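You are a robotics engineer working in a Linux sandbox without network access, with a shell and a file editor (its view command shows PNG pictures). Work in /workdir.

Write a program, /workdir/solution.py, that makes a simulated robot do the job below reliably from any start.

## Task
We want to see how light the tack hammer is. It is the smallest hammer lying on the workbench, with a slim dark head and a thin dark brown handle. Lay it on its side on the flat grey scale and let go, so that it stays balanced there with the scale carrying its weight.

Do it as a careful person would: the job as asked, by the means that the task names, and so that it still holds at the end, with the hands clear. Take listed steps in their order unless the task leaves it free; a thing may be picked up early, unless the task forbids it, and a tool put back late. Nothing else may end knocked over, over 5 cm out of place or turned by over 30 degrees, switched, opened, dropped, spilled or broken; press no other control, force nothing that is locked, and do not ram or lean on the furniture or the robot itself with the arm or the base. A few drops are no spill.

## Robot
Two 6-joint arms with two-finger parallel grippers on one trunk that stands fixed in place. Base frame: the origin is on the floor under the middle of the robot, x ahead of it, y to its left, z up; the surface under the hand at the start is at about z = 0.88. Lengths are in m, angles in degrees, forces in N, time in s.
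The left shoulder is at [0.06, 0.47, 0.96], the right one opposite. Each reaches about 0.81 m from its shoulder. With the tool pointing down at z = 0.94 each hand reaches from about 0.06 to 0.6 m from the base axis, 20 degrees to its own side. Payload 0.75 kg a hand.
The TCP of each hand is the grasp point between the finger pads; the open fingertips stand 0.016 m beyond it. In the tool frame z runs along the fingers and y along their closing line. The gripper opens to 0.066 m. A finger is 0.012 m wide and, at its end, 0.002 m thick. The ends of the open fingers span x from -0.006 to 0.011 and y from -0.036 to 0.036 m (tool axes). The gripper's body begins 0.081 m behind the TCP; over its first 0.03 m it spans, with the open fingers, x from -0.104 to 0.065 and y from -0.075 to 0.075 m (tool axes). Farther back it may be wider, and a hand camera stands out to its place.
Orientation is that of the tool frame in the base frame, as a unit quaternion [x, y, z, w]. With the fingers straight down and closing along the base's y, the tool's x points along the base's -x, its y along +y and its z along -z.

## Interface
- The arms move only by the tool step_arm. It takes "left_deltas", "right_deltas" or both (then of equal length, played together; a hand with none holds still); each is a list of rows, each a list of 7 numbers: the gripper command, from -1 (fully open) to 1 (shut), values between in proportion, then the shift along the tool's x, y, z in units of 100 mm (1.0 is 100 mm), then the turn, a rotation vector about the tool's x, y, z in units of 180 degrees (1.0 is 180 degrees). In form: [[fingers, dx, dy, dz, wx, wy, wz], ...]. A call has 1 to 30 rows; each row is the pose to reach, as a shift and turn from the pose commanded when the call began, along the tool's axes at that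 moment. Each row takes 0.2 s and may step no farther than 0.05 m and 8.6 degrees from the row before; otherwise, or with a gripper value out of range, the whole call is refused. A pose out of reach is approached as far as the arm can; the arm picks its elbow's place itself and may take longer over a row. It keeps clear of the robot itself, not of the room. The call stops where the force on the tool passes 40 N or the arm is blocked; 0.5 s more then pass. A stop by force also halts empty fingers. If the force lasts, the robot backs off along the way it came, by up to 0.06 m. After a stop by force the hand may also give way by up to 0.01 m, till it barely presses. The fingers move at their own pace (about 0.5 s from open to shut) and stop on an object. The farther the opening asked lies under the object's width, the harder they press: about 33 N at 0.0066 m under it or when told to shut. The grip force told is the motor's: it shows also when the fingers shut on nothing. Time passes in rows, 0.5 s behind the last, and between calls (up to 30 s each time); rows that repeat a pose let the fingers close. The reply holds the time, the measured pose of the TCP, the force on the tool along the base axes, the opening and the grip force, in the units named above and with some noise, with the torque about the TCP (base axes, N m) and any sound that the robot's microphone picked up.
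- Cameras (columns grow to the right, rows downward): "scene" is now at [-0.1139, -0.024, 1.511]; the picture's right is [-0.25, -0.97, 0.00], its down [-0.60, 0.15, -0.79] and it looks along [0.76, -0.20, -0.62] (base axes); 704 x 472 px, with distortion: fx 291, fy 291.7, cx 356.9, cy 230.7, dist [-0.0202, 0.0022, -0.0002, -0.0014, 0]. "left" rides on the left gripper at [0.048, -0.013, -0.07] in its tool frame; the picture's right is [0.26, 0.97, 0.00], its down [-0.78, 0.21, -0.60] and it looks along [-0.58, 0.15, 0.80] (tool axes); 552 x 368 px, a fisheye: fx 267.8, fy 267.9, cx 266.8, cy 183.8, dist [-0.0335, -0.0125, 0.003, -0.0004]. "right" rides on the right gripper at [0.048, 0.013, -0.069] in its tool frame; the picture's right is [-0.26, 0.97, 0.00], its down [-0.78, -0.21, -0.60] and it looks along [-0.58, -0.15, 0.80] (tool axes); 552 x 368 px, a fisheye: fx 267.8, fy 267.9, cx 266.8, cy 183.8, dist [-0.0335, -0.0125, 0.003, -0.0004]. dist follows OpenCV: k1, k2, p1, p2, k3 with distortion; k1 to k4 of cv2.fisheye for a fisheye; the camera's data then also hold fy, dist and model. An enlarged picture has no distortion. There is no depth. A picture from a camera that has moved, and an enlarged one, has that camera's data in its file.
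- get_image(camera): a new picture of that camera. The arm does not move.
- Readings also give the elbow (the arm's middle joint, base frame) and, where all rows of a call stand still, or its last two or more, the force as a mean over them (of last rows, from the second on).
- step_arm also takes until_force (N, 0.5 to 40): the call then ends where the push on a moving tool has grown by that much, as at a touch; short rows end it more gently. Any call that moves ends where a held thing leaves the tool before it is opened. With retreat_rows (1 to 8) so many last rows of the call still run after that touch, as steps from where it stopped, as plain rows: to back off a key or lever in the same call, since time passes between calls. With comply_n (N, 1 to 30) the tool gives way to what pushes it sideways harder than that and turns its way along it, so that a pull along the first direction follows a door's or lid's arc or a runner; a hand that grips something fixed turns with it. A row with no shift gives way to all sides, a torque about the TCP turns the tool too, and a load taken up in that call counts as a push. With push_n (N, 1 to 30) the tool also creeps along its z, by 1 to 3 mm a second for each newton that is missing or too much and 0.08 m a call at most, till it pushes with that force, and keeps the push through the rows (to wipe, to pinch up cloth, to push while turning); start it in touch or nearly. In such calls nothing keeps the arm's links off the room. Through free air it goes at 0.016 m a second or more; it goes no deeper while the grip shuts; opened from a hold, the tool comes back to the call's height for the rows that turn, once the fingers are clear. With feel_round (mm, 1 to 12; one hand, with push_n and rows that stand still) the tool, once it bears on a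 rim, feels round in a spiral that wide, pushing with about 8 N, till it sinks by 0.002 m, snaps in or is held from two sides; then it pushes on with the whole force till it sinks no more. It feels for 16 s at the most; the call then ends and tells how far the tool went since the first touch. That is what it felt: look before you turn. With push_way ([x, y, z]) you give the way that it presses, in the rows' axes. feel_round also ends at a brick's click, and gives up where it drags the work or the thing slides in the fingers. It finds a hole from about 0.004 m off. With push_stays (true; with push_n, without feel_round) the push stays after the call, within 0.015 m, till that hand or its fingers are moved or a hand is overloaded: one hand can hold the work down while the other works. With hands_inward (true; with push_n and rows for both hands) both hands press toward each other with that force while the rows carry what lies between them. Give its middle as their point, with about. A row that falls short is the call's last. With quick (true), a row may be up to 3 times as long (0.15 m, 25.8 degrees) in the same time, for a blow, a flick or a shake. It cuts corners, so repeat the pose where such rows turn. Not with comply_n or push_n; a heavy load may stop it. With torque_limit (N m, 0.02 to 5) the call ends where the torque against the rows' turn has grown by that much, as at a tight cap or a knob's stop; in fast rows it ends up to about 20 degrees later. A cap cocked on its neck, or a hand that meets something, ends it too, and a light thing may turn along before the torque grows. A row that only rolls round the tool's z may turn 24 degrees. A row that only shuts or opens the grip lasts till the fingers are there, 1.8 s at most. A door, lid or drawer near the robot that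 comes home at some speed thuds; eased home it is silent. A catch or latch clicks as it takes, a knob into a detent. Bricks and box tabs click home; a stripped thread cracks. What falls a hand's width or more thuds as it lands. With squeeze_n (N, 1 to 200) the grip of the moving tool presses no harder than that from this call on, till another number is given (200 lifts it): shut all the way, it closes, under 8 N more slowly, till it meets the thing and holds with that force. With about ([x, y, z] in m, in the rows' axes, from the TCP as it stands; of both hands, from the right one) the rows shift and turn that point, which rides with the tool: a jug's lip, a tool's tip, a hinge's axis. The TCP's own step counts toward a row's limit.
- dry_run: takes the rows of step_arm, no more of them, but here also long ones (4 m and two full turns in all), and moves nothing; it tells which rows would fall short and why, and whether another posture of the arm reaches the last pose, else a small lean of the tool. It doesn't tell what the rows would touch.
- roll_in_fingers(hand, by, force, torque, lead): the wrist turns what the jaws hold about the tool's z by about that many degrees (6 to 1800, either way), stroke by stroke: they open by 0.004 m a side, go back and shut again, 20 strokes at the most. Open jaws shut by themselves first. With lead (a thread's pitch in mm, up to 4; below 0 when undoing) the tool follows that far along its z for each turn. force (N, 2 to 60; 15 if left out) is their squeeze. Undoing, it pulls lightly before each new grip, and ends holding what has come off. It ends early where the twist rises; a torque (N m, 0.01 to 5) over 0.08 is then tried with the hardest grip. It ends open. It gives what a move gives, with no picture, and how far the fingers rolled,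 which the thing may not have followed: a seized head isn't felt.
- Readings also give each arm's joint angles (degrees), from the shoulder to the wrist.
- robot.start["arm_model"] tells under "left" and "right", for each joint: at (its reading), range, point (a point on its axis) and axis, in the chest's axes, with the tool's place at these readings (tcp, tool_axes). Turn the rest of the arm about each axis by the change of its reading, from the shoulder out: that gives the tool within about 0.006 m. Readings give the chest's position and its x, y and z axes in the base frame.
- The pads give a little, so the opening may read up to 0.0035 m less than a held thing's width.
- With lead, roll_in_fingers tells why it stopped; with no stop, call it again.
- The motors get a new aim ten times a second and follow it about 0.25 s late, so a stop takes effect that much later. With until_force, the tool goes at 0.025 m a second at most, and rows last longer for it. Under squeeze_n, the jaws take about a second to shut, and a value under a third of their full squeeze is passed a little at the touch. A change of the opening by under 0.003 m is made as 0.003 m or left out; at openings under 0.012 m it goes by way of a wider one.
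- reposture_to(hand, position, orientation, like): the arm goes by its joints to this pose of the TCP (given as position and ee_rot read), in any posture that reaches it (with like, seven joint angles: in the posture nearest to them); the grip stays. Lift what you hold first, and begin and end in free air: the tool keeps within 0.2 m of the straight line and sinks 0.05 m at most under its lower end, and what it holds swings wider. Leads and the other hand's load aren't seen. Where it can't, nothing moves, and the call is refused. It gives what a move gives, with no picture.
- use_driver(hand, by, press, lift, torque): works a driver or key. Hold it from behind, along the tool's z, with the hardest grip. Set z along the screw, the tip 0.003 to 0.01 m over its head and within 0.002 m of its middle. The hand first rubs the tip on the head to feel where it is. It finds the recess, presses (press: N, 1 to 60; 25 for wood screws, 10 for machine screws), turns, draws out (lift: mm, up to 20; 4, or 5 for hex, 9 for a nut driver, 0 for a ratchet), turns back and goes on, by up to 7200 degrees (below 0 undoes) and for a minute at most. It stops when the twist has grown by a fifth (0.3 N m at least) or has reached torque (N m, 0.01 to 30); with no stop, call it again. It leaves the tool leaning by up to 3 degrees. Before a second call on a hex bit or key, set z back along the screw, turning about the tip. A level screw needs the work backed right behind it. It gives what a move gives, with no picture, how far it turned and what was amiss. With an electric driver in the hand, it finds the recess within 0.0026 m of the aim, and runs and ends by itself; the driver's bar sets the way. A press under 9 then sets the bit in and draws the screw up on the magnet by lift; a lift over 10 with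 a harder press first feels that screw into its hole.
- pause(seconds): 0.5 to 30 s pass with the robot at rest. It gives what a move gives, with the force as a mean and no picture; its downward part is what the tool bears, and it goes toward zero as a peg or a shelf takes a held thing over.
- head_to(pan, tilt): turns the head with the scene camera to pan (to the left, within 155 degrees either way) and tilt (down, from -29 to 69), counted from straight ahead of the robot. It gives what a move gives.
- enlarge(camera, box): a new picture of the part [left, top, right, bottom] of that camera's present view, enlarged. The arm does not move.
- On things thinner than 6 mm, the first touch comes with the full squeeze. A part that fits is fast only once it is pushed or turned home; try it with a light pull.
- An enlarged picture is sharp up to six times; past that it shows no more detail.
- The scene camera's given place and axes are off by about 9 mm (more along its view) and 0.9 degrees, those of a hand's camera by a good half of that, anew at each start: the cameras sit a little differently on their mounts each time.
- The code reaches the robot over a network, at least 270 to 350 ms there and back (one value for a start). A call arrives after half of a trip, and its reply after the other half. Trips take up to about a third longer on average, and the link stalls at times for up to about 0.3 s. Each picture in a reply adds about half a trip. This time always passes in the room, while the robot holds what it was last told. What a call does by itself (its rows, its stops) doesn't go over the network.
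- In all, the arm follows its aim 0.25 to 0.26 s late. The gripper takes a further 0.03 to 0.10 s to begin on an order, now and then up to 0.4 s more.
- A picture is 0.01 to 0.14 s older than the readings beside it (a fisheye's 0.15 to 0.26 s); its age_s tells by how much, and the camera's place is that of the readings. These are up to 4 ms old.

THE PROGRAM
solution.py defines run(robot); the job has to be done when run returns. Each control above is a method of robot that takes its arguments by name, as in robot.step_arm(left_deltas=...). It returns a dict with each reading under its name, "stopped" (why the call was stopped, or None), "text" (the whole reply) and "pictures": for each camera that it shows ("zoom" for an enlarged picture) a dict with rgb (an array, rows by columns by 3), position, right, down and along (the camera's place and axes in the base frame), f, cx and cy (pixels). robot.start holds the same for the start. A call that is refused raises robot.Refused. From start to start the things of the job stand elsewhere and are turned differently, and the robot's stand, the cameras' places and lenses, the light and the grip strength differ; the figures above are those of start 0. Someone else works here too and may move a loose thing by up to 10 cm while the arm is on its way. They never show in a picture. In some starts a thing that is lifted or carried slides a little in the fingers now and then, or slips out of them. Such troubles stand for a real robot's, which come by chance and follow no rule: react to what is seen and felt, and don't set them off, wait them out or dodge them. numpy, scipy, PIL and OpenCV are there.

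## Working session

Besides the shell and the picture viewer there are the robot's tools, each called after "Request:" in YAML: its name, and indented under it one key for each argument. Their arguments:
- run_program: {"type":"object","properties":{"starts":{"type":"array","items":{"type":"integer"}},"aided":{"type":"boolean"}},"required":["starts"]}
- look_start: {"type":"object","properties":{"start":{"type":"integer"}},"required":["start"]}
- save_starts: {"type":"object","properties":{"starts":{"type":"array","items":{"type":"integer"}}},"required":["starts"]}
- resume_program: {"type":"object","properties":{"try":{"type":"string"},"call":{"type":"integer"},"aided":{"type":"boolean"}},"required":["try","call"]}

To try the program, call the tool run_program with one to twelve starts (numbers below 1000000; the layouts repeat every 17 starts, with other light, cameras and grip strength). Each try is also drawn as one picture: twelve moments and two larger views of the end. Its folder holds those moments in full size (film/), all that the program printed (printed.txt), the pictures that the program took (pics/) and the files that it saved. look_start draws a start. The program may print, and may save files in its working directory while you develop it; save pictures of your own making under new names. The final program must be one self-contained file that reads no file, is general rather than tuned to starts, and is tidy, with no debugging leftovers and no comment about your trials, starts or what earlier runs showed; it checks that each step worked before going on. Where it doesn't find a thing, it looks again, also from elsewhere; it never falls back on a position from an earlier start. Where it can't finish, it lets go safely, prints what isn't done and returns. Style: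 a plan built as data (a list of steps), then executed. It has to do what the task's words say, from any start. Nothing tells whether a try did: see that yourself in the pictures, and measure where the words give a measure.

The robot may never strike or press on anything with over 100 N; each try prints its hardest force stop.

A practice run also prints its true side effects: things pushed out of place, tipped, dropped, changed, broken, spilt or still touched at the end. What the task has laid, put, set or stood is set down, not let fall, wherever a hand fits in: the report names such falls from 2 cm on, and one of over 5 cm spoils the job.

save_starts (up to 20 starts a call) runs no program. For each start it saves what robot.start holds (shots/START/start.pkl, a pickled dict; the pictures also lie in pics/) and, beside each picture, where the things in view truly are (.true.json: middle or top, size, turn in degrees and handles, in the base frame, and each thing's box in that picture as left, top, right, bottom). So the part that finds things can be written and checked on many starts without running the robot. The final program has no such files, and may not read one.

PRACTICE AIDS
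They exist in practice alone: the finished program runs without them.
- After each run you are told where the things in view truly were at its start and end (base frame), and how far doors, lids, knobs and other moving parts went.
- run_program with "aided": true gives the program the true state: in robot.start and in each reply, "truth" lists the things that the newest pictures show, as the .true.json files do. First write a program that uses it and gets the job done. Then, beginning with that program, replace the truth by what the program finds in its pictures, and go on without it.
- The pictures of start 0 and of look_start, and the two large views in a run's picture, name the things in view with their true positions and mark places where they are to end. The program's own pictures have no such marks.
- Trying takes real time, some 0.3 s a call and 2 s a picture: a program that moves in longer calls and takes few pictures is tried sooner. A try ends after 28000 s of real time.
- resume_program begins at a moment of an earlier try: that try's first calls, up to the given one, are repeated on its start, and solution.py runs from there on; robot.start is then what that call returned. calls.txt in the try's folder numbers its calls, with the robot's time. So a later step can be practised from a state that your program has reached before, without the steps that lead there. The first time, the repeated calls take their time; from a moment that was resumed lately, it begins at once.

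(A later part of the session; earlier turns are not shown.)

View /tmp/a.png

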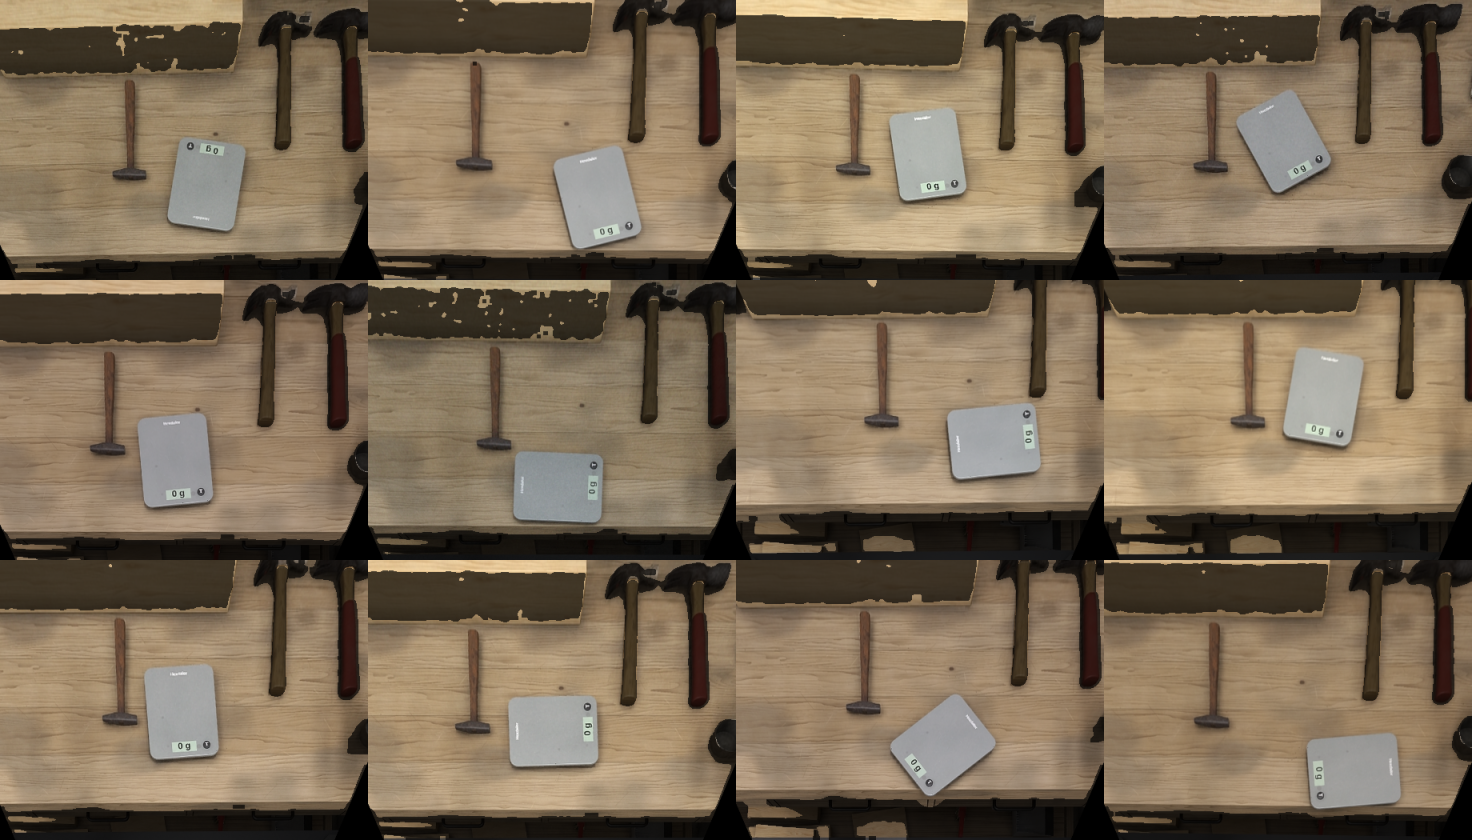

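```bash
cd /workdir; ls; ls dev; cat dev/main.py
```

```text
dev
pics
runs
shots
solution.py
start0
base.py
cam.py
cmd.py
e1.py
e2.py
main.py
t_vision.py
"""Lay the tack hammer on its side on the bench scale.

Each round surveys the bench, builds a plan (a list of steps) and executes it.
If no single hand reaches both the hammer and a good place on the scale, one
hand lays the hammer on free bench and the other takes it from there in the
next round. A step that fails ends its round, and the next one plans afresh.

A pose on the bench is (x, y, heading in radians). The hammer's pose is the
middle of its head, heading along the handle. The scale's pose is the middle of
its top, heading toward the display.
"""
import itertools
from typing import NamedTuple

import cv2
import numpy as np
from scipy import ndimage, optimize
from scipy.spatial.transform import Rotation

# The things, in metres and in their own axes.
BENCH_Z = 0.88
SCALE_Z = BENCH_Z + 0.018
SCALE_HALF = (0.11, 0.085)
DISPLAY_AT, DISPLAY_HALF = (0.083, 0.0), (0.013, 0.031)
BUTTON_AT, BUTTON_RADIUS = (0.086, 0.055), 0.011
HEAD_HALF = (0.011, 0.0425)
HANDLE_END = 0.233
HANDLE_WIDTHS = (0.012, 0.029)
HAMMER_AXIS_HEIGHT = 0.01
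HEAD_OUTLINE = np.array([(u, v) for u in (-0.011, 0.011) for v in np.linspace(-0.0425, 0.0425, 5)])
HANDLE_OUTLINE = np.array([(u, v) for u in np.linspace(0.03, HANDLE_END, 12) for v in (-0.012, 0.012)])
OUTLINE = np.vstack([HEAD_OUTLINE, HANDLE_OUTLINE])

# The robot and its ways.
SIDES = {"left": 1, "right": -1}
PARK = (0.28, 0.42, 1.08)
WORK_AREA = ((0.14, -0.48), (0.84, 0.44))
HEAD_AIMS = ((0, 48), (12, 42), (-12, 54))
FULL_OPENING = 0.066
RELEASE_OPENING = 0.05
TIP_HEIGHT = 0.019
LOOK_OFFSETS = ((0.04, 0.0, -0.11), (0.025, 0.0, -0.06))
CARRY_HEIGHT = 0.045
TOUCH_STEP = 0.003
MAX_ROUNDS = 12


class Trouble(Exception):
    """A step did not work."""


# ---------------------------------------------------------------- geometry

def wrap(angle):
    return (angle + np.pi) % (2 * np.pi) - np.pi


def to_world(poses, points):
    """Base coordinates (..., n, 2) of n points given in the axes of poses (..., 3)."""
    x, y, heading = np.moveaxis(np.asarray(poses, float)[..., None, :], -1, 0)
    u, v = np.asarray(points, float).T
    cos, sin = np.cos(heading), np.sin(heading)
    return np.stack([x + cos * u - sin * v, y + sin * u + cos * v], -1)


def to_local(pose, points):
    """Points of the base frame in the axes of one pose."""
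    cos, sin = np.cos(pose[2]), np.sin(pose[2])
    return (points - pose[:2]) @ np.array([[cos, -sin], [sin, cos]])


def box_distance(points, half, centre=(0.0, 0.0)):
    """Signed distance of points from a rectangle, below zero inside it."""
    beyond = np.abs(points - np.asarray(centre)) - half
    return np.linalg.norm(np.maximum(beyond, 0), axis=-1) + np.minimum(beyond.max(-1), 0)


def head_distance(points):
    return box_distance(points, HEAD_HALF)


def handle_distance(points):
    half_width = np.interp(points[..., 0], (0.03, 0.15), (0.0085, 0.0125))
    return np.maximum(np.abs(points[..., 1]) - half_width,
                      np.abs(points[..., 0] - HANDLE_END / 2) - HANDLE_END / 2)


def scale_distance(points):
    corner = 0.018
    return box_distance(points, np.subtract(SCALE_HALF, corner)) - corner


def lattice(*axes):
    """All combinations of the axes' values, one per row."""
    return np.stack(np.meshgrid(*axes, indexing="ij"), -1).reshape(-1, len(axes))


def tool_rotation(heading, tilt=0.0, lean=0.0):
    """Fingers down astride a handle, tilted toward its end and leaning round it (degrees)."""
    turn = Rotation.from_euler("ZXY", [np.degrees(heading), lean, -tilt], degrees=True)
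    return turn * Rotation.from_quat([0, 1, 0, 0])


# ------------------------------------------------------------------ seeing

def project(picture, points):
    """Pixels at which a picture shows points of the base frame."""
    axes = np.array([picture["right"], picture["down"], picture["along"]])
    x, y, z = np.moveaxis((np.asarray(points) - picture["position"]) @ axes.T, -1, 0)
    k = picture.get("dist")
    if picture.get("model") == "fisheye":
        radius = np.hypot(x, y) + 1e-12
        angle = np.arctan2(radius, z)
        gain = angle * np.polyval([*k[::-1], 1], angle ** 2) / radius
        u, v = x * gain, y * gain
    else:
        u, v = x / z, y / z
        if k is not None:
            r2 = u * u + v * v
            gain = np.polyval([k[4], k[1], k[0], 1], r2)
            u, v = (u * gain + 2 * k[2] * u * v + k[3] * (r2 + 2 * u * u),
                    v * gain + 2 * k[3] * u * v + k[2] * (r2 + 2 * v * v))
    return np.stack([picture["f"] * u + picture["cx"],
                     picture.get("fy", picture["f"]) * v + picture["cy"]], -1)


def colours_at(picture, points, z):
    """Colours (rows, columns, 3) of a grid of points at height z; black outside the picture."""
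    pixels = project(picture, np.dstack([points, np.full(points.shape[:2], z)]))
    return cv2.remap(np.asarray(picture["rgb"], np.float32), pixels.astype(np.float32), None,
                     cv2.INTER_LINEAR)


def ramp(values, zero_at, one_at):
    return np.clip((values - zero_at) / (one_at - zero_at), 0, 1)


def template(parts, everything, ring):
    """Points and weights that score +1 for marked parts with an unmarked ring round them."""
    points = lattice(np.arange(-0.14, 0.26, 0.002), np.arange(-0.12, 0.121, 0.002))
    outside = everything(points)
    weights = np.zeros(len(points))
    for inside, beside in parts(points):
        around = beside & (outside > ring[0]) & (outside < ring[1])
        weights += inside / inside.sum() - around / around.sum()
    used = weights != 0
    return points[used], weights[used] / weights[weights > 0].sum()


def hammer_template(length):
    """Head and handle count alike; only the first length of the handle is looked at."""
    def parts(points):
        near_head = points[:, 0] < 0.022
        shaft = ~near_head & (points[:, 0] < length)
        return [(head_distance(points) < -0.001, near_head),
                (shaft & (handle_distance(points) < -0.001), shaft)]
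    return template(parts, lambda p: np.minimum(head_distance(p), handle_distance(p)), (0.002, 0.014))


def scale_template():
    def parts(points):
        depth = -scale_distance(points)
        return [(depth > 0, True), ((depth > 0) & (depth < 0.012), True)]
    return template(parts, scale_distance, (0.0, 0.012))


WHOLE_HAMMER = hammer_template(0.26)
HAMMER_FRONT = hammer_template(0.14)
SCALE_TOP = scale_template()


class TopView:
    """A picture redrawn as a map of a level plane, its colours relative to the bench's wood."""
    CELL = 0.002

    def __init__(self, picture, z, area=WORK_AREA):
        self.origin = np.array(area[0])
        xs, ys = (np.arange(low, high, self.CELL) for low, high in zip(*area))
        self.points = lattice(xs, ys).reshape(len(xs), len(ys), 2)
        colours = colours_at(picture, self.points, z)
        red, green, blue = np.moveaxis(np.log(cv2.GaussianBlur(colours, (0, 0), 0.8) + 4), -1, 0)
        lit = green > np.percentile(green, 90) - 0.7
        self.light, self.warmth, self.yellow = (
            feature - np.median(feature[lit]) for feature in (green, red - blue, 2 * green - red - blue))

    def sample(self, layer, points):
        cells = np.moveaxis((points - self.origin) / self.CELL, -1, 0)
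        return ndimage.map_coordinates(layer, cells, order=1)

    def fit(self, evidence, shape, headings):
        """The pose at which a template matches the evidence best, and its score."""
        points, weights = shape
        evidence = evidence.astype(np.float32)
        best_score, best = -np.inf, None
        for heading in headings:
            cells = np.round(to_world((0, 0, heading), points) / self.CELL).astype(int)
            corner = cells.min(0)
            kernel = np.zeros(cells.max(0) - corner + 1, np.float32)
            np.add.at(kernel, tuple((cells - corner).T), weights)
            scores = cv2.filter2D(evidence, -1, kernel, anchor=(int(-corner[1]), int(-corner[0])),
                                  borderType=cv2.BORDER_CONSTANT)
            peak = np.unravel_index(scores.argmax(), scores.shape)
            if scores[peak] > best_score:
                best_score, best = scores[peak], np.array([*self.points[peak], heading])
        simplex = best + np.vstack([np.zeros(3), np.diag([0.003, 0.003, 0.03])])
        result = optimize.minimize(lambda pose: -weights @ self.sample(evidence, to_world(pose, points)),
                                   best, method="Nelder-Mead",
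                                   options={"initial_simplex": simplex, "xatol": 2e-4, "fatol": 1e-4})
        return np.array([*result.x[:2], wrap(result.x[2])]), -result.fun

    def thin_dark_things(self):
        disc = cv2.getStructuringElement(cv2.MORPH_ELLIPSE, (25, 25))
        darkness = cv2.morphologyEx(self.light, cv2.MORPH_BLACKHAT, disc)
        not_painted_red = ramp(self.warmth, 0.65, 0.5)
        return ramp(darkness, 0.25, 0.6) * not_painted_red

    def grey_things(self):
        """+1/2 for light grey, -1/2 for wood, 0 where something dark is in the way."""
        return (ramp(self.warmth, -0.12, -0.28) - 0.5) * ramp(self.light, -0.5, -0.3)

    def bare_bench(self):
        warmth, yellow, light = (cv2.GaussianBlur(layer, (0, 0), 2.0)
                                 for layer in (self.warmth, self.yellow, self.light))
        return (np.abs(warmth) < 0.15) & (np.abs(yellow) < 0.055) & (light > -0.5)


def find_hammer(picture):
    """The hammer's pose in a picture of the whole work area, or None."""
    view = TopView(picture, BENCH_Z + HAMMER_AXIS_HEIGHT)
    pose, score = view.fit(view.thin_dark_things(), WHOLE_HAMMER, np.radians(np.arange(0, 360, 4)))
    return pose if score > 0.55 else None


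def find_hammer_near(picture, expected, surface):
    """The hammer's pose close to where it is expected, or None."""
    middle = to_world(expected, [(0.05, 0.0)])[0]
    view = TopView(picture, surface + HAMMER_AXIS_HEIGHT, (middle - 0.16, middle + 0.16))
    headings = expected[2] + np.radians(np.arange(-32, 33, 4))
    pose, score = view.fit(view.thin_dark_things(), HAMMER_FRONT, headings)
    return pose if score > 0.55 else None


def find_scale(picture, earlier=None):
    """The scale's pose, or None. With its display hidden it faces as it did earlier."""
    view = TopView(picture, SCALE_Z)
    pose, score = view.fit(view.grey_things(), SCALE_TOP, np.radians(np.arange(0, 180, 4)))
    if score < 0.45:
        return None
    both_ways = np.array([pose, (*pose[:2], wrap(pose[2] + np.pi))])
    display = lattice(np.linspace(-0.7, 0.7, 5), np.linspace(-0.9, 0.9, 15)) * DISPLAY_HALF + DISPLAY_AT
    pale_green = ramp(view.yellow, -0.02, 0.04) * ramp(view.warmth, -0.05, -0.15) * ramp(view.light, -0.2, 0.0)
    votes = view.sample(pale_green, to_world(both_ways, display)).mean(-1)
    if np.ptp(votes) > 0.25:
        return both_ways[votes.argmax()]
    if earlier is None:
        return None
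    return both_ways[np.abs(wrap(both_ways[:, 2] - earlier[2])).argmin()]


def display_shows_weight(picture, scale):
    """Whether the display's figures are wider than a lone zero with its unit."""
    across, along = np.arange(-0.008, 0.0081, 0.0005), np.arange(-0.027, 0.0271, 0.0005)
    points = to_world(scale, lattice(across, along) + DISPLAY_AT).reshape(len(across), len(along), 2)
    green = colours_at(picture, points, SCALE_Z)[..., 1]
    inked = along[(green < 0.65 * np.percentile(green, 85)).mean(0) > 0.1]
    return inked.size > 0 and np.ptp(inked) > 0.036


class Room:
    """How far each place is from the bench's edge and from all things but hammer and scale."""

    def __init__(self, picture, hammer, scale):
        self.view = TopView(picture, BENCH_Z + HAMMER_AXIS_HEIGHT)
        at_hammer = to_local(hammer, self.view.points)
        free = (self.view.bare_bench()
                | (np.minimum(head_distance(at_hammer), handle_distance(at_hammer)) < 0.018)
                | (scale_distance(to_local(scale, self.view.points)) < 0.02))
        taken = ndimage.binary_opening(~free, np.ones((5, 5)))
        self.distance = ndimage.distance_transform_edt(~taken) * TopView.CELL

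    def around(self, poses, outline):
        return self.view.sample(self.distance, to_world(poses, outline)).min(-1)


# ---------------------------------------------------------------- planning

class Grip(NamedTuple):
    """A way to hold the handle: with which hand, how far from the head, at which angles."""
    hand: str
    along: float
    tilt: float
    lean: float

    def cost(self):
        return 40 * (self.along - 0.035) + ((self.tilt - 20) / 20) ** 2 + abs(self.lean) / 5

    def tool_pose(self, hammer, z):
        point = to_world(hammer, [(self.along, 0.0)])[0]
        return np.array([*point, z]), tool_rotation(hammer[2], self.tilt, self.lean)

    def fingers(self):
        """The strip that the open fingertips sweep, in the hammer's axes."""
        return lattice([self.along - 0.005, self.along + 0.015], np.linspace(-0.036, 0.036, 5))


GRIPS = [Grip(*choice) for choice in itertools.product(
    SIDES, (0.035, 0.06, 0.085), (-15, 0, 10, 20, 25, 30, 35), (0, -8, 8))]


class Move(NamedTuple):
    """Where the hammer is taken next, with which grip and by which poses."""
    cost: float
    grip: Grip
    path: np.ndarray
    onto_scale: bool


def shortfall(margin, wanted, least=-np.inf):
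    """A cost that is 0 at the wanted margin, 1 a centimetre under it, infinite under the least."""
    return np.where(margin < least, np.inf, (np.maximum(wanted - margin, 0) / 0.01) ** 2)


def button_margin(scale, poses, outline):
    points = to_local(scale, to_world(poses, outline))
    return np.linalg.norm(points - BUTTON_AT, axis=-1).min(-1) - BUTTON_RADIUS


def edge_margin(scale, poses, outline):
    """How far the outline lies inside the scale's edge."""
    return -scale_distance(to_local(scale, to_world(poses, outline))).max(-1)


def between(poses, spacing):
    """Poses along a chain, so close that no part of the hammer moves farther than spacing."""
    chain = [poses[0]]
    for start, end in zip(poses[:-1], poses[1:]):
        travel = np.linalg.norm(end[:2] - start[:2]) + HANDLE_END * abs(end[2] - start[2])
        chain.extend(np.linspace(start, end, int(travel / spacing) + 2)[1:])
    return np.array(chain)


class Planner:
    """Chooses the next move of the hammer for the bench as it was last seen."""
    RELAY_COST = 3.0

    def __init__(self, arms, hammer, scale, room):
        self.arms, self.hammer, self.scale, self.room = arms, hammer, scale, room

    def reach_cost(self, grip, poses, height, least=0.01):
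        arm = self.arms[grip.hand]
        forward, left, up = -arm.hand_length * tool_rotation(0, grip.tilt, grip.lean).apply([0, 0, 1])
        wrist = to_world(poses, [(grip.along + forward, left)])[..., 0, :] - arm.shoulder[:2]
        rise = BENCH_Z + TIP_HEIGHT + height + up - arm.shoulder[2]
< truncated lines 368-400 >
...ts)]

    def route(self, grip, goal):
        """The cheapest path to the goal through one pose on the way, and its cost."""
        routes = []
        for shifted, turned, back in itertools.product((0.5, 0, 1), (0.5, 0, 1), (0, 0.04, 0.08, -0.04)):
            via = self.hammer + (goal - self.hammer) * (shifted, shifted, turned) - (back, 0, 0)
            path = between([self.hammer, via, goal], 0.04)
            costs = (shortfall(self.room.around(path, OUTLINE), 0.03)
                     + 0.2 * shortfall(self.room.around(path, HEAD_OUTLINE), 0.06)
                     + 0.1 * shortfall(button_margin(self.scale, path, HEAD_OUTLINE), 0.02)
                     + 0.1 * self.reach_cost(grip, path, CARRY_HEIGHT, least=-np.inf) + 0.05)
            routes.append((0.3 * costs[1:].sum(), path))
        return min(routes, key=lambda route: route[0])

    def best_move(self, grips, poses, costs, onto_scale):
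        """The cheapest move to one of the poses with one of the grips (a dict of their costs)."""
        choices = []
        for grip, grip_cost in grips.items():
            totals = grip_cost + costs + self.reach_cost(grip, poses, CARRY_HEIGHT)
            choices += [(totals[i], grip, poses[i]) for i in np.argsort(totals)[:3] if np.isfinite(totals[i])]
        moves = []
        for total, grip, goal in sorted(choices, key=lambda choice: choice[0])[:8]:
            route_cost, path = self.route(grip, goal)
            moves.append(Move(total + route_cost, grip, path, onto_scale))
        return min(moves, key=lambda move: move.cost, default=None)

    def next_move(self, held=None):
        """Straight onto the scale, or to a place from which a new grip does that better."""
        grips = {held: 0.0} if held else {grip: self.pick_cost(grip) for grip in GRIPS}
        grips = {grip: cost for grip, cost in grips.items() if np.isfinite(cost)}
        on_scale, scale_costs = self.scale_places()
        on_bench, bench_costs = self.bench_places()
        onward = np.full(len(on_bench), np.inf)
        for grip in GRIPS:
            laying = np.min(scale_costs + self.reach_cost(grip, on_scale, CARRY_HEIGHT), initial=np.inf)
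            taking = grip.cost() + self.reach_cost(grip, on_bench, 0.025, least=0.025)
            onward = np.minimum(onward, taking + laying)
        moves = [self.best_move(grips, on_scale, scale_costs, True),
                 self.best_move(grips, on_bench, bench_costs + onward + self.RELAY_COST, False)]
        return min(filter(None, moves), key=lambda move: move.cost, default=None)


# ------------------------------------------------------------------ moving

class Arm:
    """One arm. Its joints are soft and sticky, so every move starts from the measured pose."""

    def __init__(self, robot, hand):
        self.robot, self.hand = robot, hand
        model = robot.start["arm_model"][hand]
        shoulder, elbow, wrist = np.array(model["point"])[[1, 3, 5]]
        self.shoulder = shoulder + robot.start["chest position"]
        self.length = np.linalg.norm(elbow - shoulder) + np.linalg.norm(wrist - elbow)
        self.hand_length = np.linalg.norm(model["tcp"] - wrist)
        self.fingers = -1.0
        self.read(robot.start)

    def read(self, reply):
        self.position = np.array(reply[f"{self.hand}_position"])
        self.rotation = Rotation.from_quat(reply[f"{self.hand}_ee_rot"])
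        self.opening = reply[f"{self.hand}_grip_width"]
        self.push_up = reply[f"{self.hand}_ft_force"][2]

    def send(self, rows):
        rows = [[self.fingers, *map(float, row)] for row in rows]
        try:
            reply = self.robot.step_arm(**{f"{self.hand}_deltas": rows})
        except self.robot.Refused as refusal:
            raise Trouble(f"the {self.hand} arm refused a move: {refusal}") from refusal
        self.read(reply)
        if reply["stopped"]:
            raise Trouble(f"the {self.hand} arm was stopped: {reply['stopped']}")

    def move(self, position, rotation=None, stride=0.03):
        """One straight move toward a pose; without a rotation the hand doesn't turn."""
        back = self.rotation.inv()
        shift = back.apply(position - self.position)
        turn = np.zeros(3) if rotation is None else (back * rotation).as_rotvec(degrees=True)
        count = int(max(np.linalg.norm(shift) / stride, np.linalg.norm(turn) / (200 * stride))) + 1
        whole = np.concatenate([shift / 0.1, turn / 180])
        self.send([whole * row / count for row in range(1, min(count, 30) + 1)])

    def go(self, position, rotation=None, tolerance=0.005, stride=0.03):
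        """Moves, and corrects what is left, until the hand is at the pose."""
        for _ in range(5):
            self.move(position, rotation, stride)
            miss = np.linalg.norm(position - self.position)
            if miss < tolerance:
                return
        if miss > tolerance + 0.012:
            raise Trouble(f"the {self.hand} hand stays {miss * 1000:.0f} mm off its aim")

    def set_opening(self, width):
        self.fingers = 1 - 2 * width / FULL_OPENING
        self.send(np.zeros((3, 6)))

    def touch_down(self, expected):
        """Sinks in small steps until the hand no longer follows; returns its height there.

        Friction also holds the hand for a while, so a standstill counts only near
        the expected height or under a clear load.
        """
        heights = [self.position[2]] * 2
        while expected - 0.018 < heights[-1] and len(heights) < 60:
            self.move(self.position - (0, 0, TOUCH_STEP))
            heights.append(self.position[2])
            standing = heights[-3] - heights[-1] < TOUCH_STEP / 2
            arrived = heights[-1] < min(expected + 0.012, heights[0] - 0.005)
            if standing and (arrived or self.push_up > 15):
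                return heights[-1]
        raise Trouble(f"the {self.hand} hand felt no surface")

    def ease_off(self):
        """Takes the pressure back until the fingertips just leave the surface."""
        pressed = self.position[2]
        for _ in range(15):
            self.move(self.position + (0, 0, TOUCH_STEP))
            if self.position[2] > pressed + 0.0008:
                return

    def park(self):
        """Rises clear of what lies on the bench and leaves the scene camera's view."""
        spot = np.multiply(PARK, (1, SIDES[self.hand], 1))
        clear = SCALE_Z + TIP_HEIGHT + 0.04
        for _ in range(4):
            if self.position[2] < clear - 0.008:
                self.move(np.array([*self.position[:2], clear]), stride=0.015)
        if self.position[2] < spot[2] - 0.08:
            self.move(self.position + self.rotation.apply([0.04, 0, -0.06]))
        if np.linalg.norm(spot - self.position) > 0.03:
            self.go(spot, tool_rotation(0), tolerance=0.02, stride=0.035)


# ----------------------------------------------------------------- the job

class Job:
    """What is known about the bench and the hands, and the steps that a plan is made of."""

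    def __init__(self, robot):
        self.robot = robot
        self.arms = {hand: Arm(robot, hand) for hand in SIDES}
        self.hammer = self.scale = self.room = None
        self.scene = None
        self.held = None
        self.offset = np.zeros(3)
        self.table_z = BENCH_Z + TIP_HEIGHT
        self.laid = self.done = False

    # Plans

    def plan(self):
        """The steps of the next round, each as a function and its arguments."""
        if self.hammer is None:
            return [(self.clear_view,), (self.survey,), (self.check_result,)]
        move = Planner(self.arms, self.hammer, self.scale, self.room).next_move(self.held)
        if move is None:
            raise Trouble("no hand can take the hammer to the scale")
        print(f"{move.grip.hand} hand takes the hammer to the {'scale' if move.onto_scale else 'free bench'}")
        take = [] if self.held else [(self.sight, move.grip), (self.grasp, move.grip)]
        return take + [(self.lift,), (self.carry, move.path), (self.check_scale,),
                       (self.set_down, move.onto_scale)]

    def execute(self, steps):
        for step, *arguments in steps:
            step(*arguments)

    # Looking

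    def enlarged(self, area):
        corners = [(x, y, BENCH_Z) for x, y in lattice(*zip(*area))]
        size = self.scene["rgb"].shape[1::-1]
        pixels = np.clip(project(self.scene, corners), 0, size)
        box = [int(value) for value in (*pixels.min(0), *pixels.max(0))]
        return self.robot.enlarge(camera="scene", box=box)["pictures"]["zoom"]

    def clear_view(self):
        for arm in sorted(self.arms.values(), key=lambda arm: arm.position[2]):
            if arm.fingers > 0:
                arm.set_opening(RELEASE_OPENING)
            arm.park()

    def survey(self):
        for pan, tilt in HEAD_AIMS:
            self.robot.head_to(pan=pan, tilt=tilt)
            self.scene = self.robot.get_image(camera="scene")["pictures"]["scene"]
            picture = self.enlarged(WORK_AREA)
            hammer, scale = find_hammer(picture), find_scale(picture, self.scale)
            if hammer is not None and scale is not None:
                if self.surfaces(scale, hammer, HEAD_OUTLINE) == [SCALE_Z]:
                    raised = find_hammer_near(picture, hammer, SCALE_Z)
                    hammer = hammer if raised is None else raised
                self.hammer, self.scale, self.room = hammer, scale, Room(picture, hammer, scale)
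                return
        raise Trouble(f"the {'hammer' if hammer is None else 'scale'} is not to be seen")

    @staticmethod
    def surfaces(scale, hammer, outline):
        """Heights of the surfaces that may lie under a part of the hammer."""
        distances = scale_distance(to_local(scale, to_world(hammer, outline)))
        return [z for z, under in ((BENCH_Z, distances.min() > -0.012), (SCALE_Z, distances.min() < 0.012)) if under]

    def check_result(self):
        """Done if the hammer was set down, lies well inside the scale and touches nothing else."""
        if not self.laid:
            return
        self.done = (edge_margin(self.scale, self.hammer, HEAD_OUTLINE) > 0.0
                     and edge_margin(self.scale, self.hammer, [(0.02, 0.0), (0.07, 0.0)]) > 0.025
                     and button_margin(self.scale, self.hammer, OUTLINE) > 0.004
                     and self.room.around(self.hammer, HANDLE_OUTLINE) > 0.008)
        if not self.done:
            print("the hammer doesn't lie well on the scale yet")
        elif not display_shows_weight(self.enlarged((self.scale[:2] - 0.15, self.scale[:2] + 0.15)), self.scale):
            print("not confirmed: the display shows no weight")

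    def check_scale(self):
        """The scale has to be where the plan took it to be."""
        scale = find_scale(self.enlarged(WORK_AREA), self.scale)
        if scale is None:
            raise Trouble("the scale is not to be seen")
        corners = lattice(*[(-half, half) for half in SCALE_HALF])
        if np.linalg.norm(to_world(scale, corners) - to_world(self.scale, corners), axis=-1).max() > 0.015:
            self.scale = scale
            raise Trouble("the scale has moved")

    # Handling

    def sight(self, grip):
        """Closes in on the hammer, measuring with the hand's camera where it lies for this arm."""
        arm = self.arms[grip.hand]
        surface = max(self.surfaces(self.scale, self.hammer, HEAD_OUTLINE))
        seen = self.hammer
        arm.set_opening(FULL_OPENING)
        for offset in LOOK_OFFSETS:
            position, rotation = grip.tool_pose(seen, surface + TIP_HEIGHT)
            arm.go(position + rotation.apply(offset), rotation, tolerance=0.01)
            self.robot.pause(seconds=0.5)
            picture = self.robot.get_image(camera=grip.hand)["pictures"][grip.hand]
            seen = find_hammer_near(picture, seen, surface)
            if seen is None or np.linalg.norm(seen[:2] - self.hammer[:2]) > 0.05:
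                raise Trouble("the hammer is no longer where it was seen")
        self.offset = np.array([*(seen - self.hammer)[:2], wrap(seen[2] - self.hammer[2])])

    def grasp(self, grip):
        arm = self.arms[grip.hand]
        touches = np.add(self.surfaces(self.scale, self.hammer, grip.fingers()), TIP_HEIGHT)
        for height in (0.04, 0.025):
            arm.go(*grip.tool_pose(self.hammer + self.offset, touches.max() + height), tolerance=0.006, stride=0.015)
        self.laid = False
        touched = arm.touch_down(touches.min())
        if touched > touches.max() + 0.014:
            raise Trouble("the fingers came down on something")
        arm.move(arm.position + (0, 0, 2 * TOUCH_STEP))
        arm.set_opening(0.0)
        self.held = grip
        self.check_hold()
        self.table_z = touched - touches[np.abs(touches - touched).argmin()] + BENCH_Z + TIP_HEIGHT

    def check_hold(self):
        if not HANDLE_WIDTHS[0] < self.arms[self.held.hand].opening < HANDLE_WIDTHS[1]:
            self.held = None
            raise Trouble("the handle is not between the fingers")

    def lift(self):
        arm = self.arms[self.held.hand]
        arm.go(np.array([*arm.position[:2], self.table_z + CARRY_HEIGHT - 0.005]), tolerance=0.007, stride=0.01)
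        self.check_hold()

    def carry(self, path):
        """Carries low and in short moves, each of which corrects the height."""
        arm = self.arms[self.held.hand]
        for pose in [*path[1:], path[-1]]:
            arm.move(*self.held.tool_pose(pose + self.offset, self.table_z + CARRY_HEIGHT), stride=0.015)
            self.hammer = pose
            self.check_hold()

    def set_down(self, onto_scale=False):
        arm = self.arms[self.held.hand]
        arm.touch_down(self.table_z + (SCALE_Z - BENCH_Z if onto_scale else 0.0))
        self.check_hold()
        arm.ease_off()
        arm.set_opening(RELEASE_OPENING)
        self.held, self.hammer, self.laid = None, None, onto_scale

    # Failing

    def take_stock(self):
        """After a failed step: keeps a hammer that is still held, otherwise looks afresh."""
        if self.held and self.arms[self.held.hand].opening < HANDLE_WIDTHS[0]:
            self.held = None
        if not self.held:
            self.hammer = None

    def give_up(self):
        """Sets a held hammer down where it is and takes the hands away."""
        for step in ([self.set_down] if self.held else []) + [self.clear_view]:
            try:
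                step()
            except Trouble as trouble:
                print(trouble)
        print("not done: the tack hammer is not confirmed to lie on the scale")


def run(robot):
    job = Job(robot)
    for _ in range(2 * MAX_ROUNDS):
        try:
            job.execute(job.plan())
        except Trouble as trouble:
            print(trouble)
            job.take_stock()
        if job.done:
            print("done: the tack hammer lies on the scale")
            return
    job.give_up()
```

```bash
cd /workdir; cat dev/cam.py; cat dev/t_vision.py; cat dev/base.py
```

```text
import numpy as np, cv2, pickle, json
np.set_printoptions(precision=4, suppress=True, linewidth=160)
def project(pic, pts):
    c=(np.asarray(pts,float)-pic['position'])@np.array([pic['right'],pic['down'],pic['along']]).T
    x,y,z=c[...,0],c[...,1],c[...,2]
    k=pic.get('dist'); 
    if pic.get('model')=='fisheye':
        r=np.hypot(x,y)+1e-12; t=np.arctan2(r,z)
        s=t*(1+k[0]*t**2+k[1]*t**4+k[2]*t**6+k[3]*t**8)/r
        u,v=x*s,y*s
    else:
        u,v=x/z,y/z
        if k is not None:
            r2=u*u+v*v; s=1+k[0]*r2+k[1]*r2**2+k[4]*r2**3
            u,v=u*s+2*k[2]*u*v+k[3]*(r2+2*u*u), v*s+k[2]*(r2+2*v*v)+2*k[3]*u*v
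    return np.stack([pic['f']*u+pic['cx'],pic.get('fy',pic['f'])*v+pic['cy']],-1)
def ortho(pic,z,x0,x1,y0,y1,res):
    xs=np.arange(x1,x0,-res); ys=np.arange(y1,y0,-res)
    X,Y=np.meshgrid(xs,ys,indexing='ij')
    uv=project(pic,np.stack([X,Y,np.full_like(X,z)],-1)).astype(np.float32)
    return cv2.remap(pic['rgb'],uv[...,0],uv[...,1],cv2.INTER_CUBIC)
def start(s): return pickle.load(open(f'/workdir/shots/{s}/start.pkl','rb'))
def truth(s):
    seen={}
    for c in ('scene','left','right'):
        for x in json.load(open(f'/workdir/shots/{s}/pics/000_{c}.true.json'))['things']: seen.setdefault(x['name'],x)
    return seen
def save(path,rgb): cv2.imwrite(path,np.ascontiguousarray(rgb[...,::-1]))
import sys,glob,time,pickle; sys.path.insert(0,'/workdir/dev')
import numpy as np, cv2, main as M
from cam import truth, save
np.set_printoptions(precision=1, suppress=True, linewidth=200, floatmode='fixed')
scores=[]
_fit=M.TopView.fit
def fit(self,*a):
    p,s=_fit(self,*a); scores.append(s); return p,s
M.TopView.fit=fit
def tp(h): 
    a=np.radians(h['yaw']+90); return np.array([h['centre'][0]-0.111*np.cos(a)+0.003*np.sin(a),h['centre'][1]-0.111*np.sin(a)-0.003*np.cos(a),a])
def ts(t): return np.array([*t['centre'][:2],np.radians(t['yaw']-90)])
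def err(p,q): return 'None' if p is None else str(np.r_[(p-q)[:2]*1000,np.degrees(M.wrap(p[2]-q[2]))])+f'/{scores[-1]:.2f}'
if __name__=='__main__':
  ims=[]
  for s in (1,2,6,7,8,9,10,11,13,14,15,16):
    log=pickle.load(open(f'/workdir/runs/003_start{s}/log.pkl','rb'))
    Z=[r['pictures']['zoom'] for n,k,r in log if n=='enlarge']
    L=[r['pictures']['left'] for n,k,r in log if n=='get_image' and k['camera']=='left']
    T=truth(s); H=tp(T['tack hammer']); S=ts(T['bench scale'])
    t=time.time(); h=M.find_hammer(Z[0]); eh=err(h,H); sc=M.find_scale(Z[0]); es=err(sc,S); t=time.time()-t
    hov=err(M.find_scale(Z[2],sc),sc); s3=M.find_scale(Z[3],sc); fin=err(s3,sc)
    M.find_hammer(Z[3]); fs=scores[-1]
    print(s,'H',eh,'S',es,'hov',hov,'fin',fin,f'{fs:.2f}',M.display_shows_weight(Z[3],s3),'| far',err(M.find_hammer_near(L[0],H,0.88),H),'near',err(M.find_hammer_near(L[1],H,0.88),H),'over',err(M.find_hammer_near(L[2],H,0.88),H),f'{t:.1f}s')
    r=M.Room(Z[0],h,sc); im=M.colours_at(Z[0],r.view.points,0.89).astype(np.uint8); im[r.distance==0]//=3; ims.append(im[::-1,::-1])
  save('/tmp/a.png',cv2.resize(np.vstack([np.hstack(ims[i*4:i*4+4]) for i in range(3)]),None,fx=0.8,fy=0.8,interpolation=cv2.INTER_AREA))
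import pickle, numpy as np
from scipy.spatial.transform import Rotation as Rot
np.set_printoptions(precision=4, suppress=True, linewidth=160)
def tool_rot(yaw, pitch, lean=0.0):
    return Rot.from_euler('ZYX',[yaw,-pitch,lean],degrees=True)*Rot.from_quat([0,1,0,0])
class R:
    def __init__(s, robot):
        s.r=robot; s.last=robot.start; s.log=[('start',{},robot.start)]; s.grip={'left':-1,'right':-1}; s.truth={}
        s.upd(robot.start)
    def upd(s,rep):
        t=rep.get('truth')
        if t:
            things=t['things'] if isinstance(t,dict) and 'things' in t else t
            try:
                for x in things: s.truth[x['name']]=x
            except Exception as e: print('truth?',t)
    def call(s,name,**k):
        rep=getattr(s.r,name)(**k); s.log.append((name,k,rep)); s.upd(rep)
        if 'left_position' in rep or 'right_position' in rep: s.last={**s.last,**rep}
        return rep
    def pose(s,h): return np.array(s.last[h+'_position']), Rot.from_quat(s.last[h+'_ee_rot'])
    def move(s,h,p,r=None,step=0.03,turn=7,hold=0,tag='',**k):
        p0,r0=s.pose(h)
        d=r0.inv().apply(np.array(p)-p0); w=(r0.inv()*r).as_rotvec(degrees=True) if r is not None else np.zeros(3)
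        n=int(max(1,np.ceil(np.linalg.norm(d)/step),np.ceil(np.linalg.norm(w)/turn)))
        rows=[[s.grip[h],*(d*10*i/n),*(w/180*i/n)] for i in range(1,n+1)]
        rows+= [rows[-1]]*hold
        rep=s.call('step_arm',**{h+'_deltas':[[float(x) for x in q] for q in rows]},**k)
        p1,r1=s.pose(h)
        print(f"{tag} t={rep['t']} n={n} pos={p1} err={(p1-np.array(p))*1000} rerr={(r1*r.inv()).as_rotvec(degrees=True) if r is not None else ''} F={rep[h+'_ft_force']} w={rep[h+'_grip_width']} gf={rep[h+'_gripper_force']} stop={rep['stopped']} pics={list(rep.get('pictures',{}))}")
        return rep
    def shift(s,h,d,**k):
        return s.move(h,s.pose(h)[0]+np.array(d),**k)
    def jaws(s,h,g,**k):
        s.grip[h]=g
        rep=s.call('step_arm',**{h+'_deltas':[[g,0,0,0,0,0,0]]*2},**k)
        print('jaws',rep['t'],s.pose(h)[0],rep[h+'_grip_width'],rep[h+'_gripper_force'],rep[h+'_ft_force'],rep['stopped'])
        return rep
    def save(s): pickle.dump(s.log,open('log.pkl','wb'))
```

```bash
cd /workdir; sed -n 318,385p dev/main.py
```

```text
def shortfall(margin, wanted, least=-np.inf):
    """A cost that is 0 at the wanted margin, 1 a centimetre under it, infinite under the least."""
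    return np.where(margin < least, np.inf, (np.maximum(wanted - margin, 0) / 0.01) ** 2)


def button_margin(scale, poses, outline):
    points = to_local(scale, to_world(poses, outline))
    return np.linalg.norm(points - BUTTON_AT, axis=-1).min(-1) - BUTTON_RADIUS


def edge_margin(scale, poses, outline):
    """How far the outline lies inside the scale's edge."""
    return -scale_distance(to_local(scale, to_world(poses, outline))).max(-1)


def between(poses, spacing):
    """Poses along a chain, so close that no part of the hammer moves farther than spacing."""
    chain = [poses[0]]
    for start, end in zip(poses[:-1], poses[1:]):
        travel = np.linalg.norm(end[:2] - start[:2]) + HANDLE_END * abs(end[2] - start[2])
        chain.extend(np.linspace(start, end, int(travel / spacing) + 2)[1:])
    return np.array(chain)


class Planner:
    """Chooses the next move of the hammer for the bench as it was last seen."""
    RELAY_COST = 3.0

    def __init__(self, arms, hammer, scale, room):
        self.arms, self.hammer, self.scale, self.room = arms, hammer, scale, room

    def reach_cost(self, grip, poses, height, least=0.01):
        arm = self.arms[grip.hand]
        forward, left, up = -arm.hand_length * tool_rotation(0, grip.tilt, grip.lean).apply([0, 0, 1])
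        wrist = to_world(poses, [(grip.along + forward, left)])[..., 0, :] - arm.shoulder[:2]
        rise = BENCH_Z + TIP_HEIGHT + height + up - arm.shoulder[2]
        spare = arm.length - np.hypot(np.linalg.norm(wrist, axis=-1), rise)
        roll = np.abs(poses[..., 2] - np.arctan2(wrist[..., 1], wrist[..., 0]))
        return np.where(roll > np.radians(150), np.inf, 0.3 * shortfall(spare, 0.045, least) + 0.2 * roll ** 2)

    def pick_cost(self, grip):
        button = button_margin(self.scale, self.hammer, grip.fingers())
        return float(grip.cost() + self.reach_cost(grip, self.hammer, 0.025, least=0.003)
                     + 3 * shortfall(button, 0.02))

    def scale_places(self):
        """Poses on the scale and their costs: central, off the button and display, clear of things."""
        offsets = np.arange(-0.09, 0.091, 0.01)
        grid = lattice(offsets, offsets, np.radians(np.arange(-150, 151, 7.5)))
        poses = np.column_stack([to_world(self.scale, grid[:, :2]), grid[:, 2]])
        outline = to_local(self.scale, to_world(poses, OUTLINE))
        balance = to_local(self.scale, to_world(poses, [(0.05, 0.0)]))[:, 0]
        costs = (shortfall(edge_margin(self.scale, poses, HEAD_OUTLINE), 0.03, 0.012)
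                 + shortfall(button_margin(self.scale, poses, OUTLINE), 0.045, 0.025)
                 + shortfall(self.room.around(poses, HANDLE_OUTLINE), 0.045, 0.02)
                 + 0.5 * shortfall(box_distance(outline, DISPLAY_HALF, DISPLAY_AT).min(-1), 0.018)
                 + (np.linalg.norm(balance, axis=-1) / 0.025) ** 2)
        return poses[np.isfinite(costs)], costs[np.isfinite(costs)]

    def bench_places(self):
        """Poses on free bench and their costs."""
        poses = lattice(np.arange(0.22, 0.56, 0.015), np.arange(-0.3, 0.301, 0.015),
                        np.radians(np.arange(-90, 91, 15)))
        off_scale = scale_distance(to_local(self.scale, to_world(poses, OUTLINE))).min(-1)
        costs = (0.3 * shortfall(self.room.around(poses, HEAD_OUTLINE), 0.09, 0.055)
                 + shortfall(self.room.around(poses, HANDLE_OUTLINE), 0.045, 0.02)
                 + shortfall(off_scale, 0.045, 0.02)
                 + 2 * np.linalg.norm(poses[:, :2] - self.hammer[:2], axis=-1))
```

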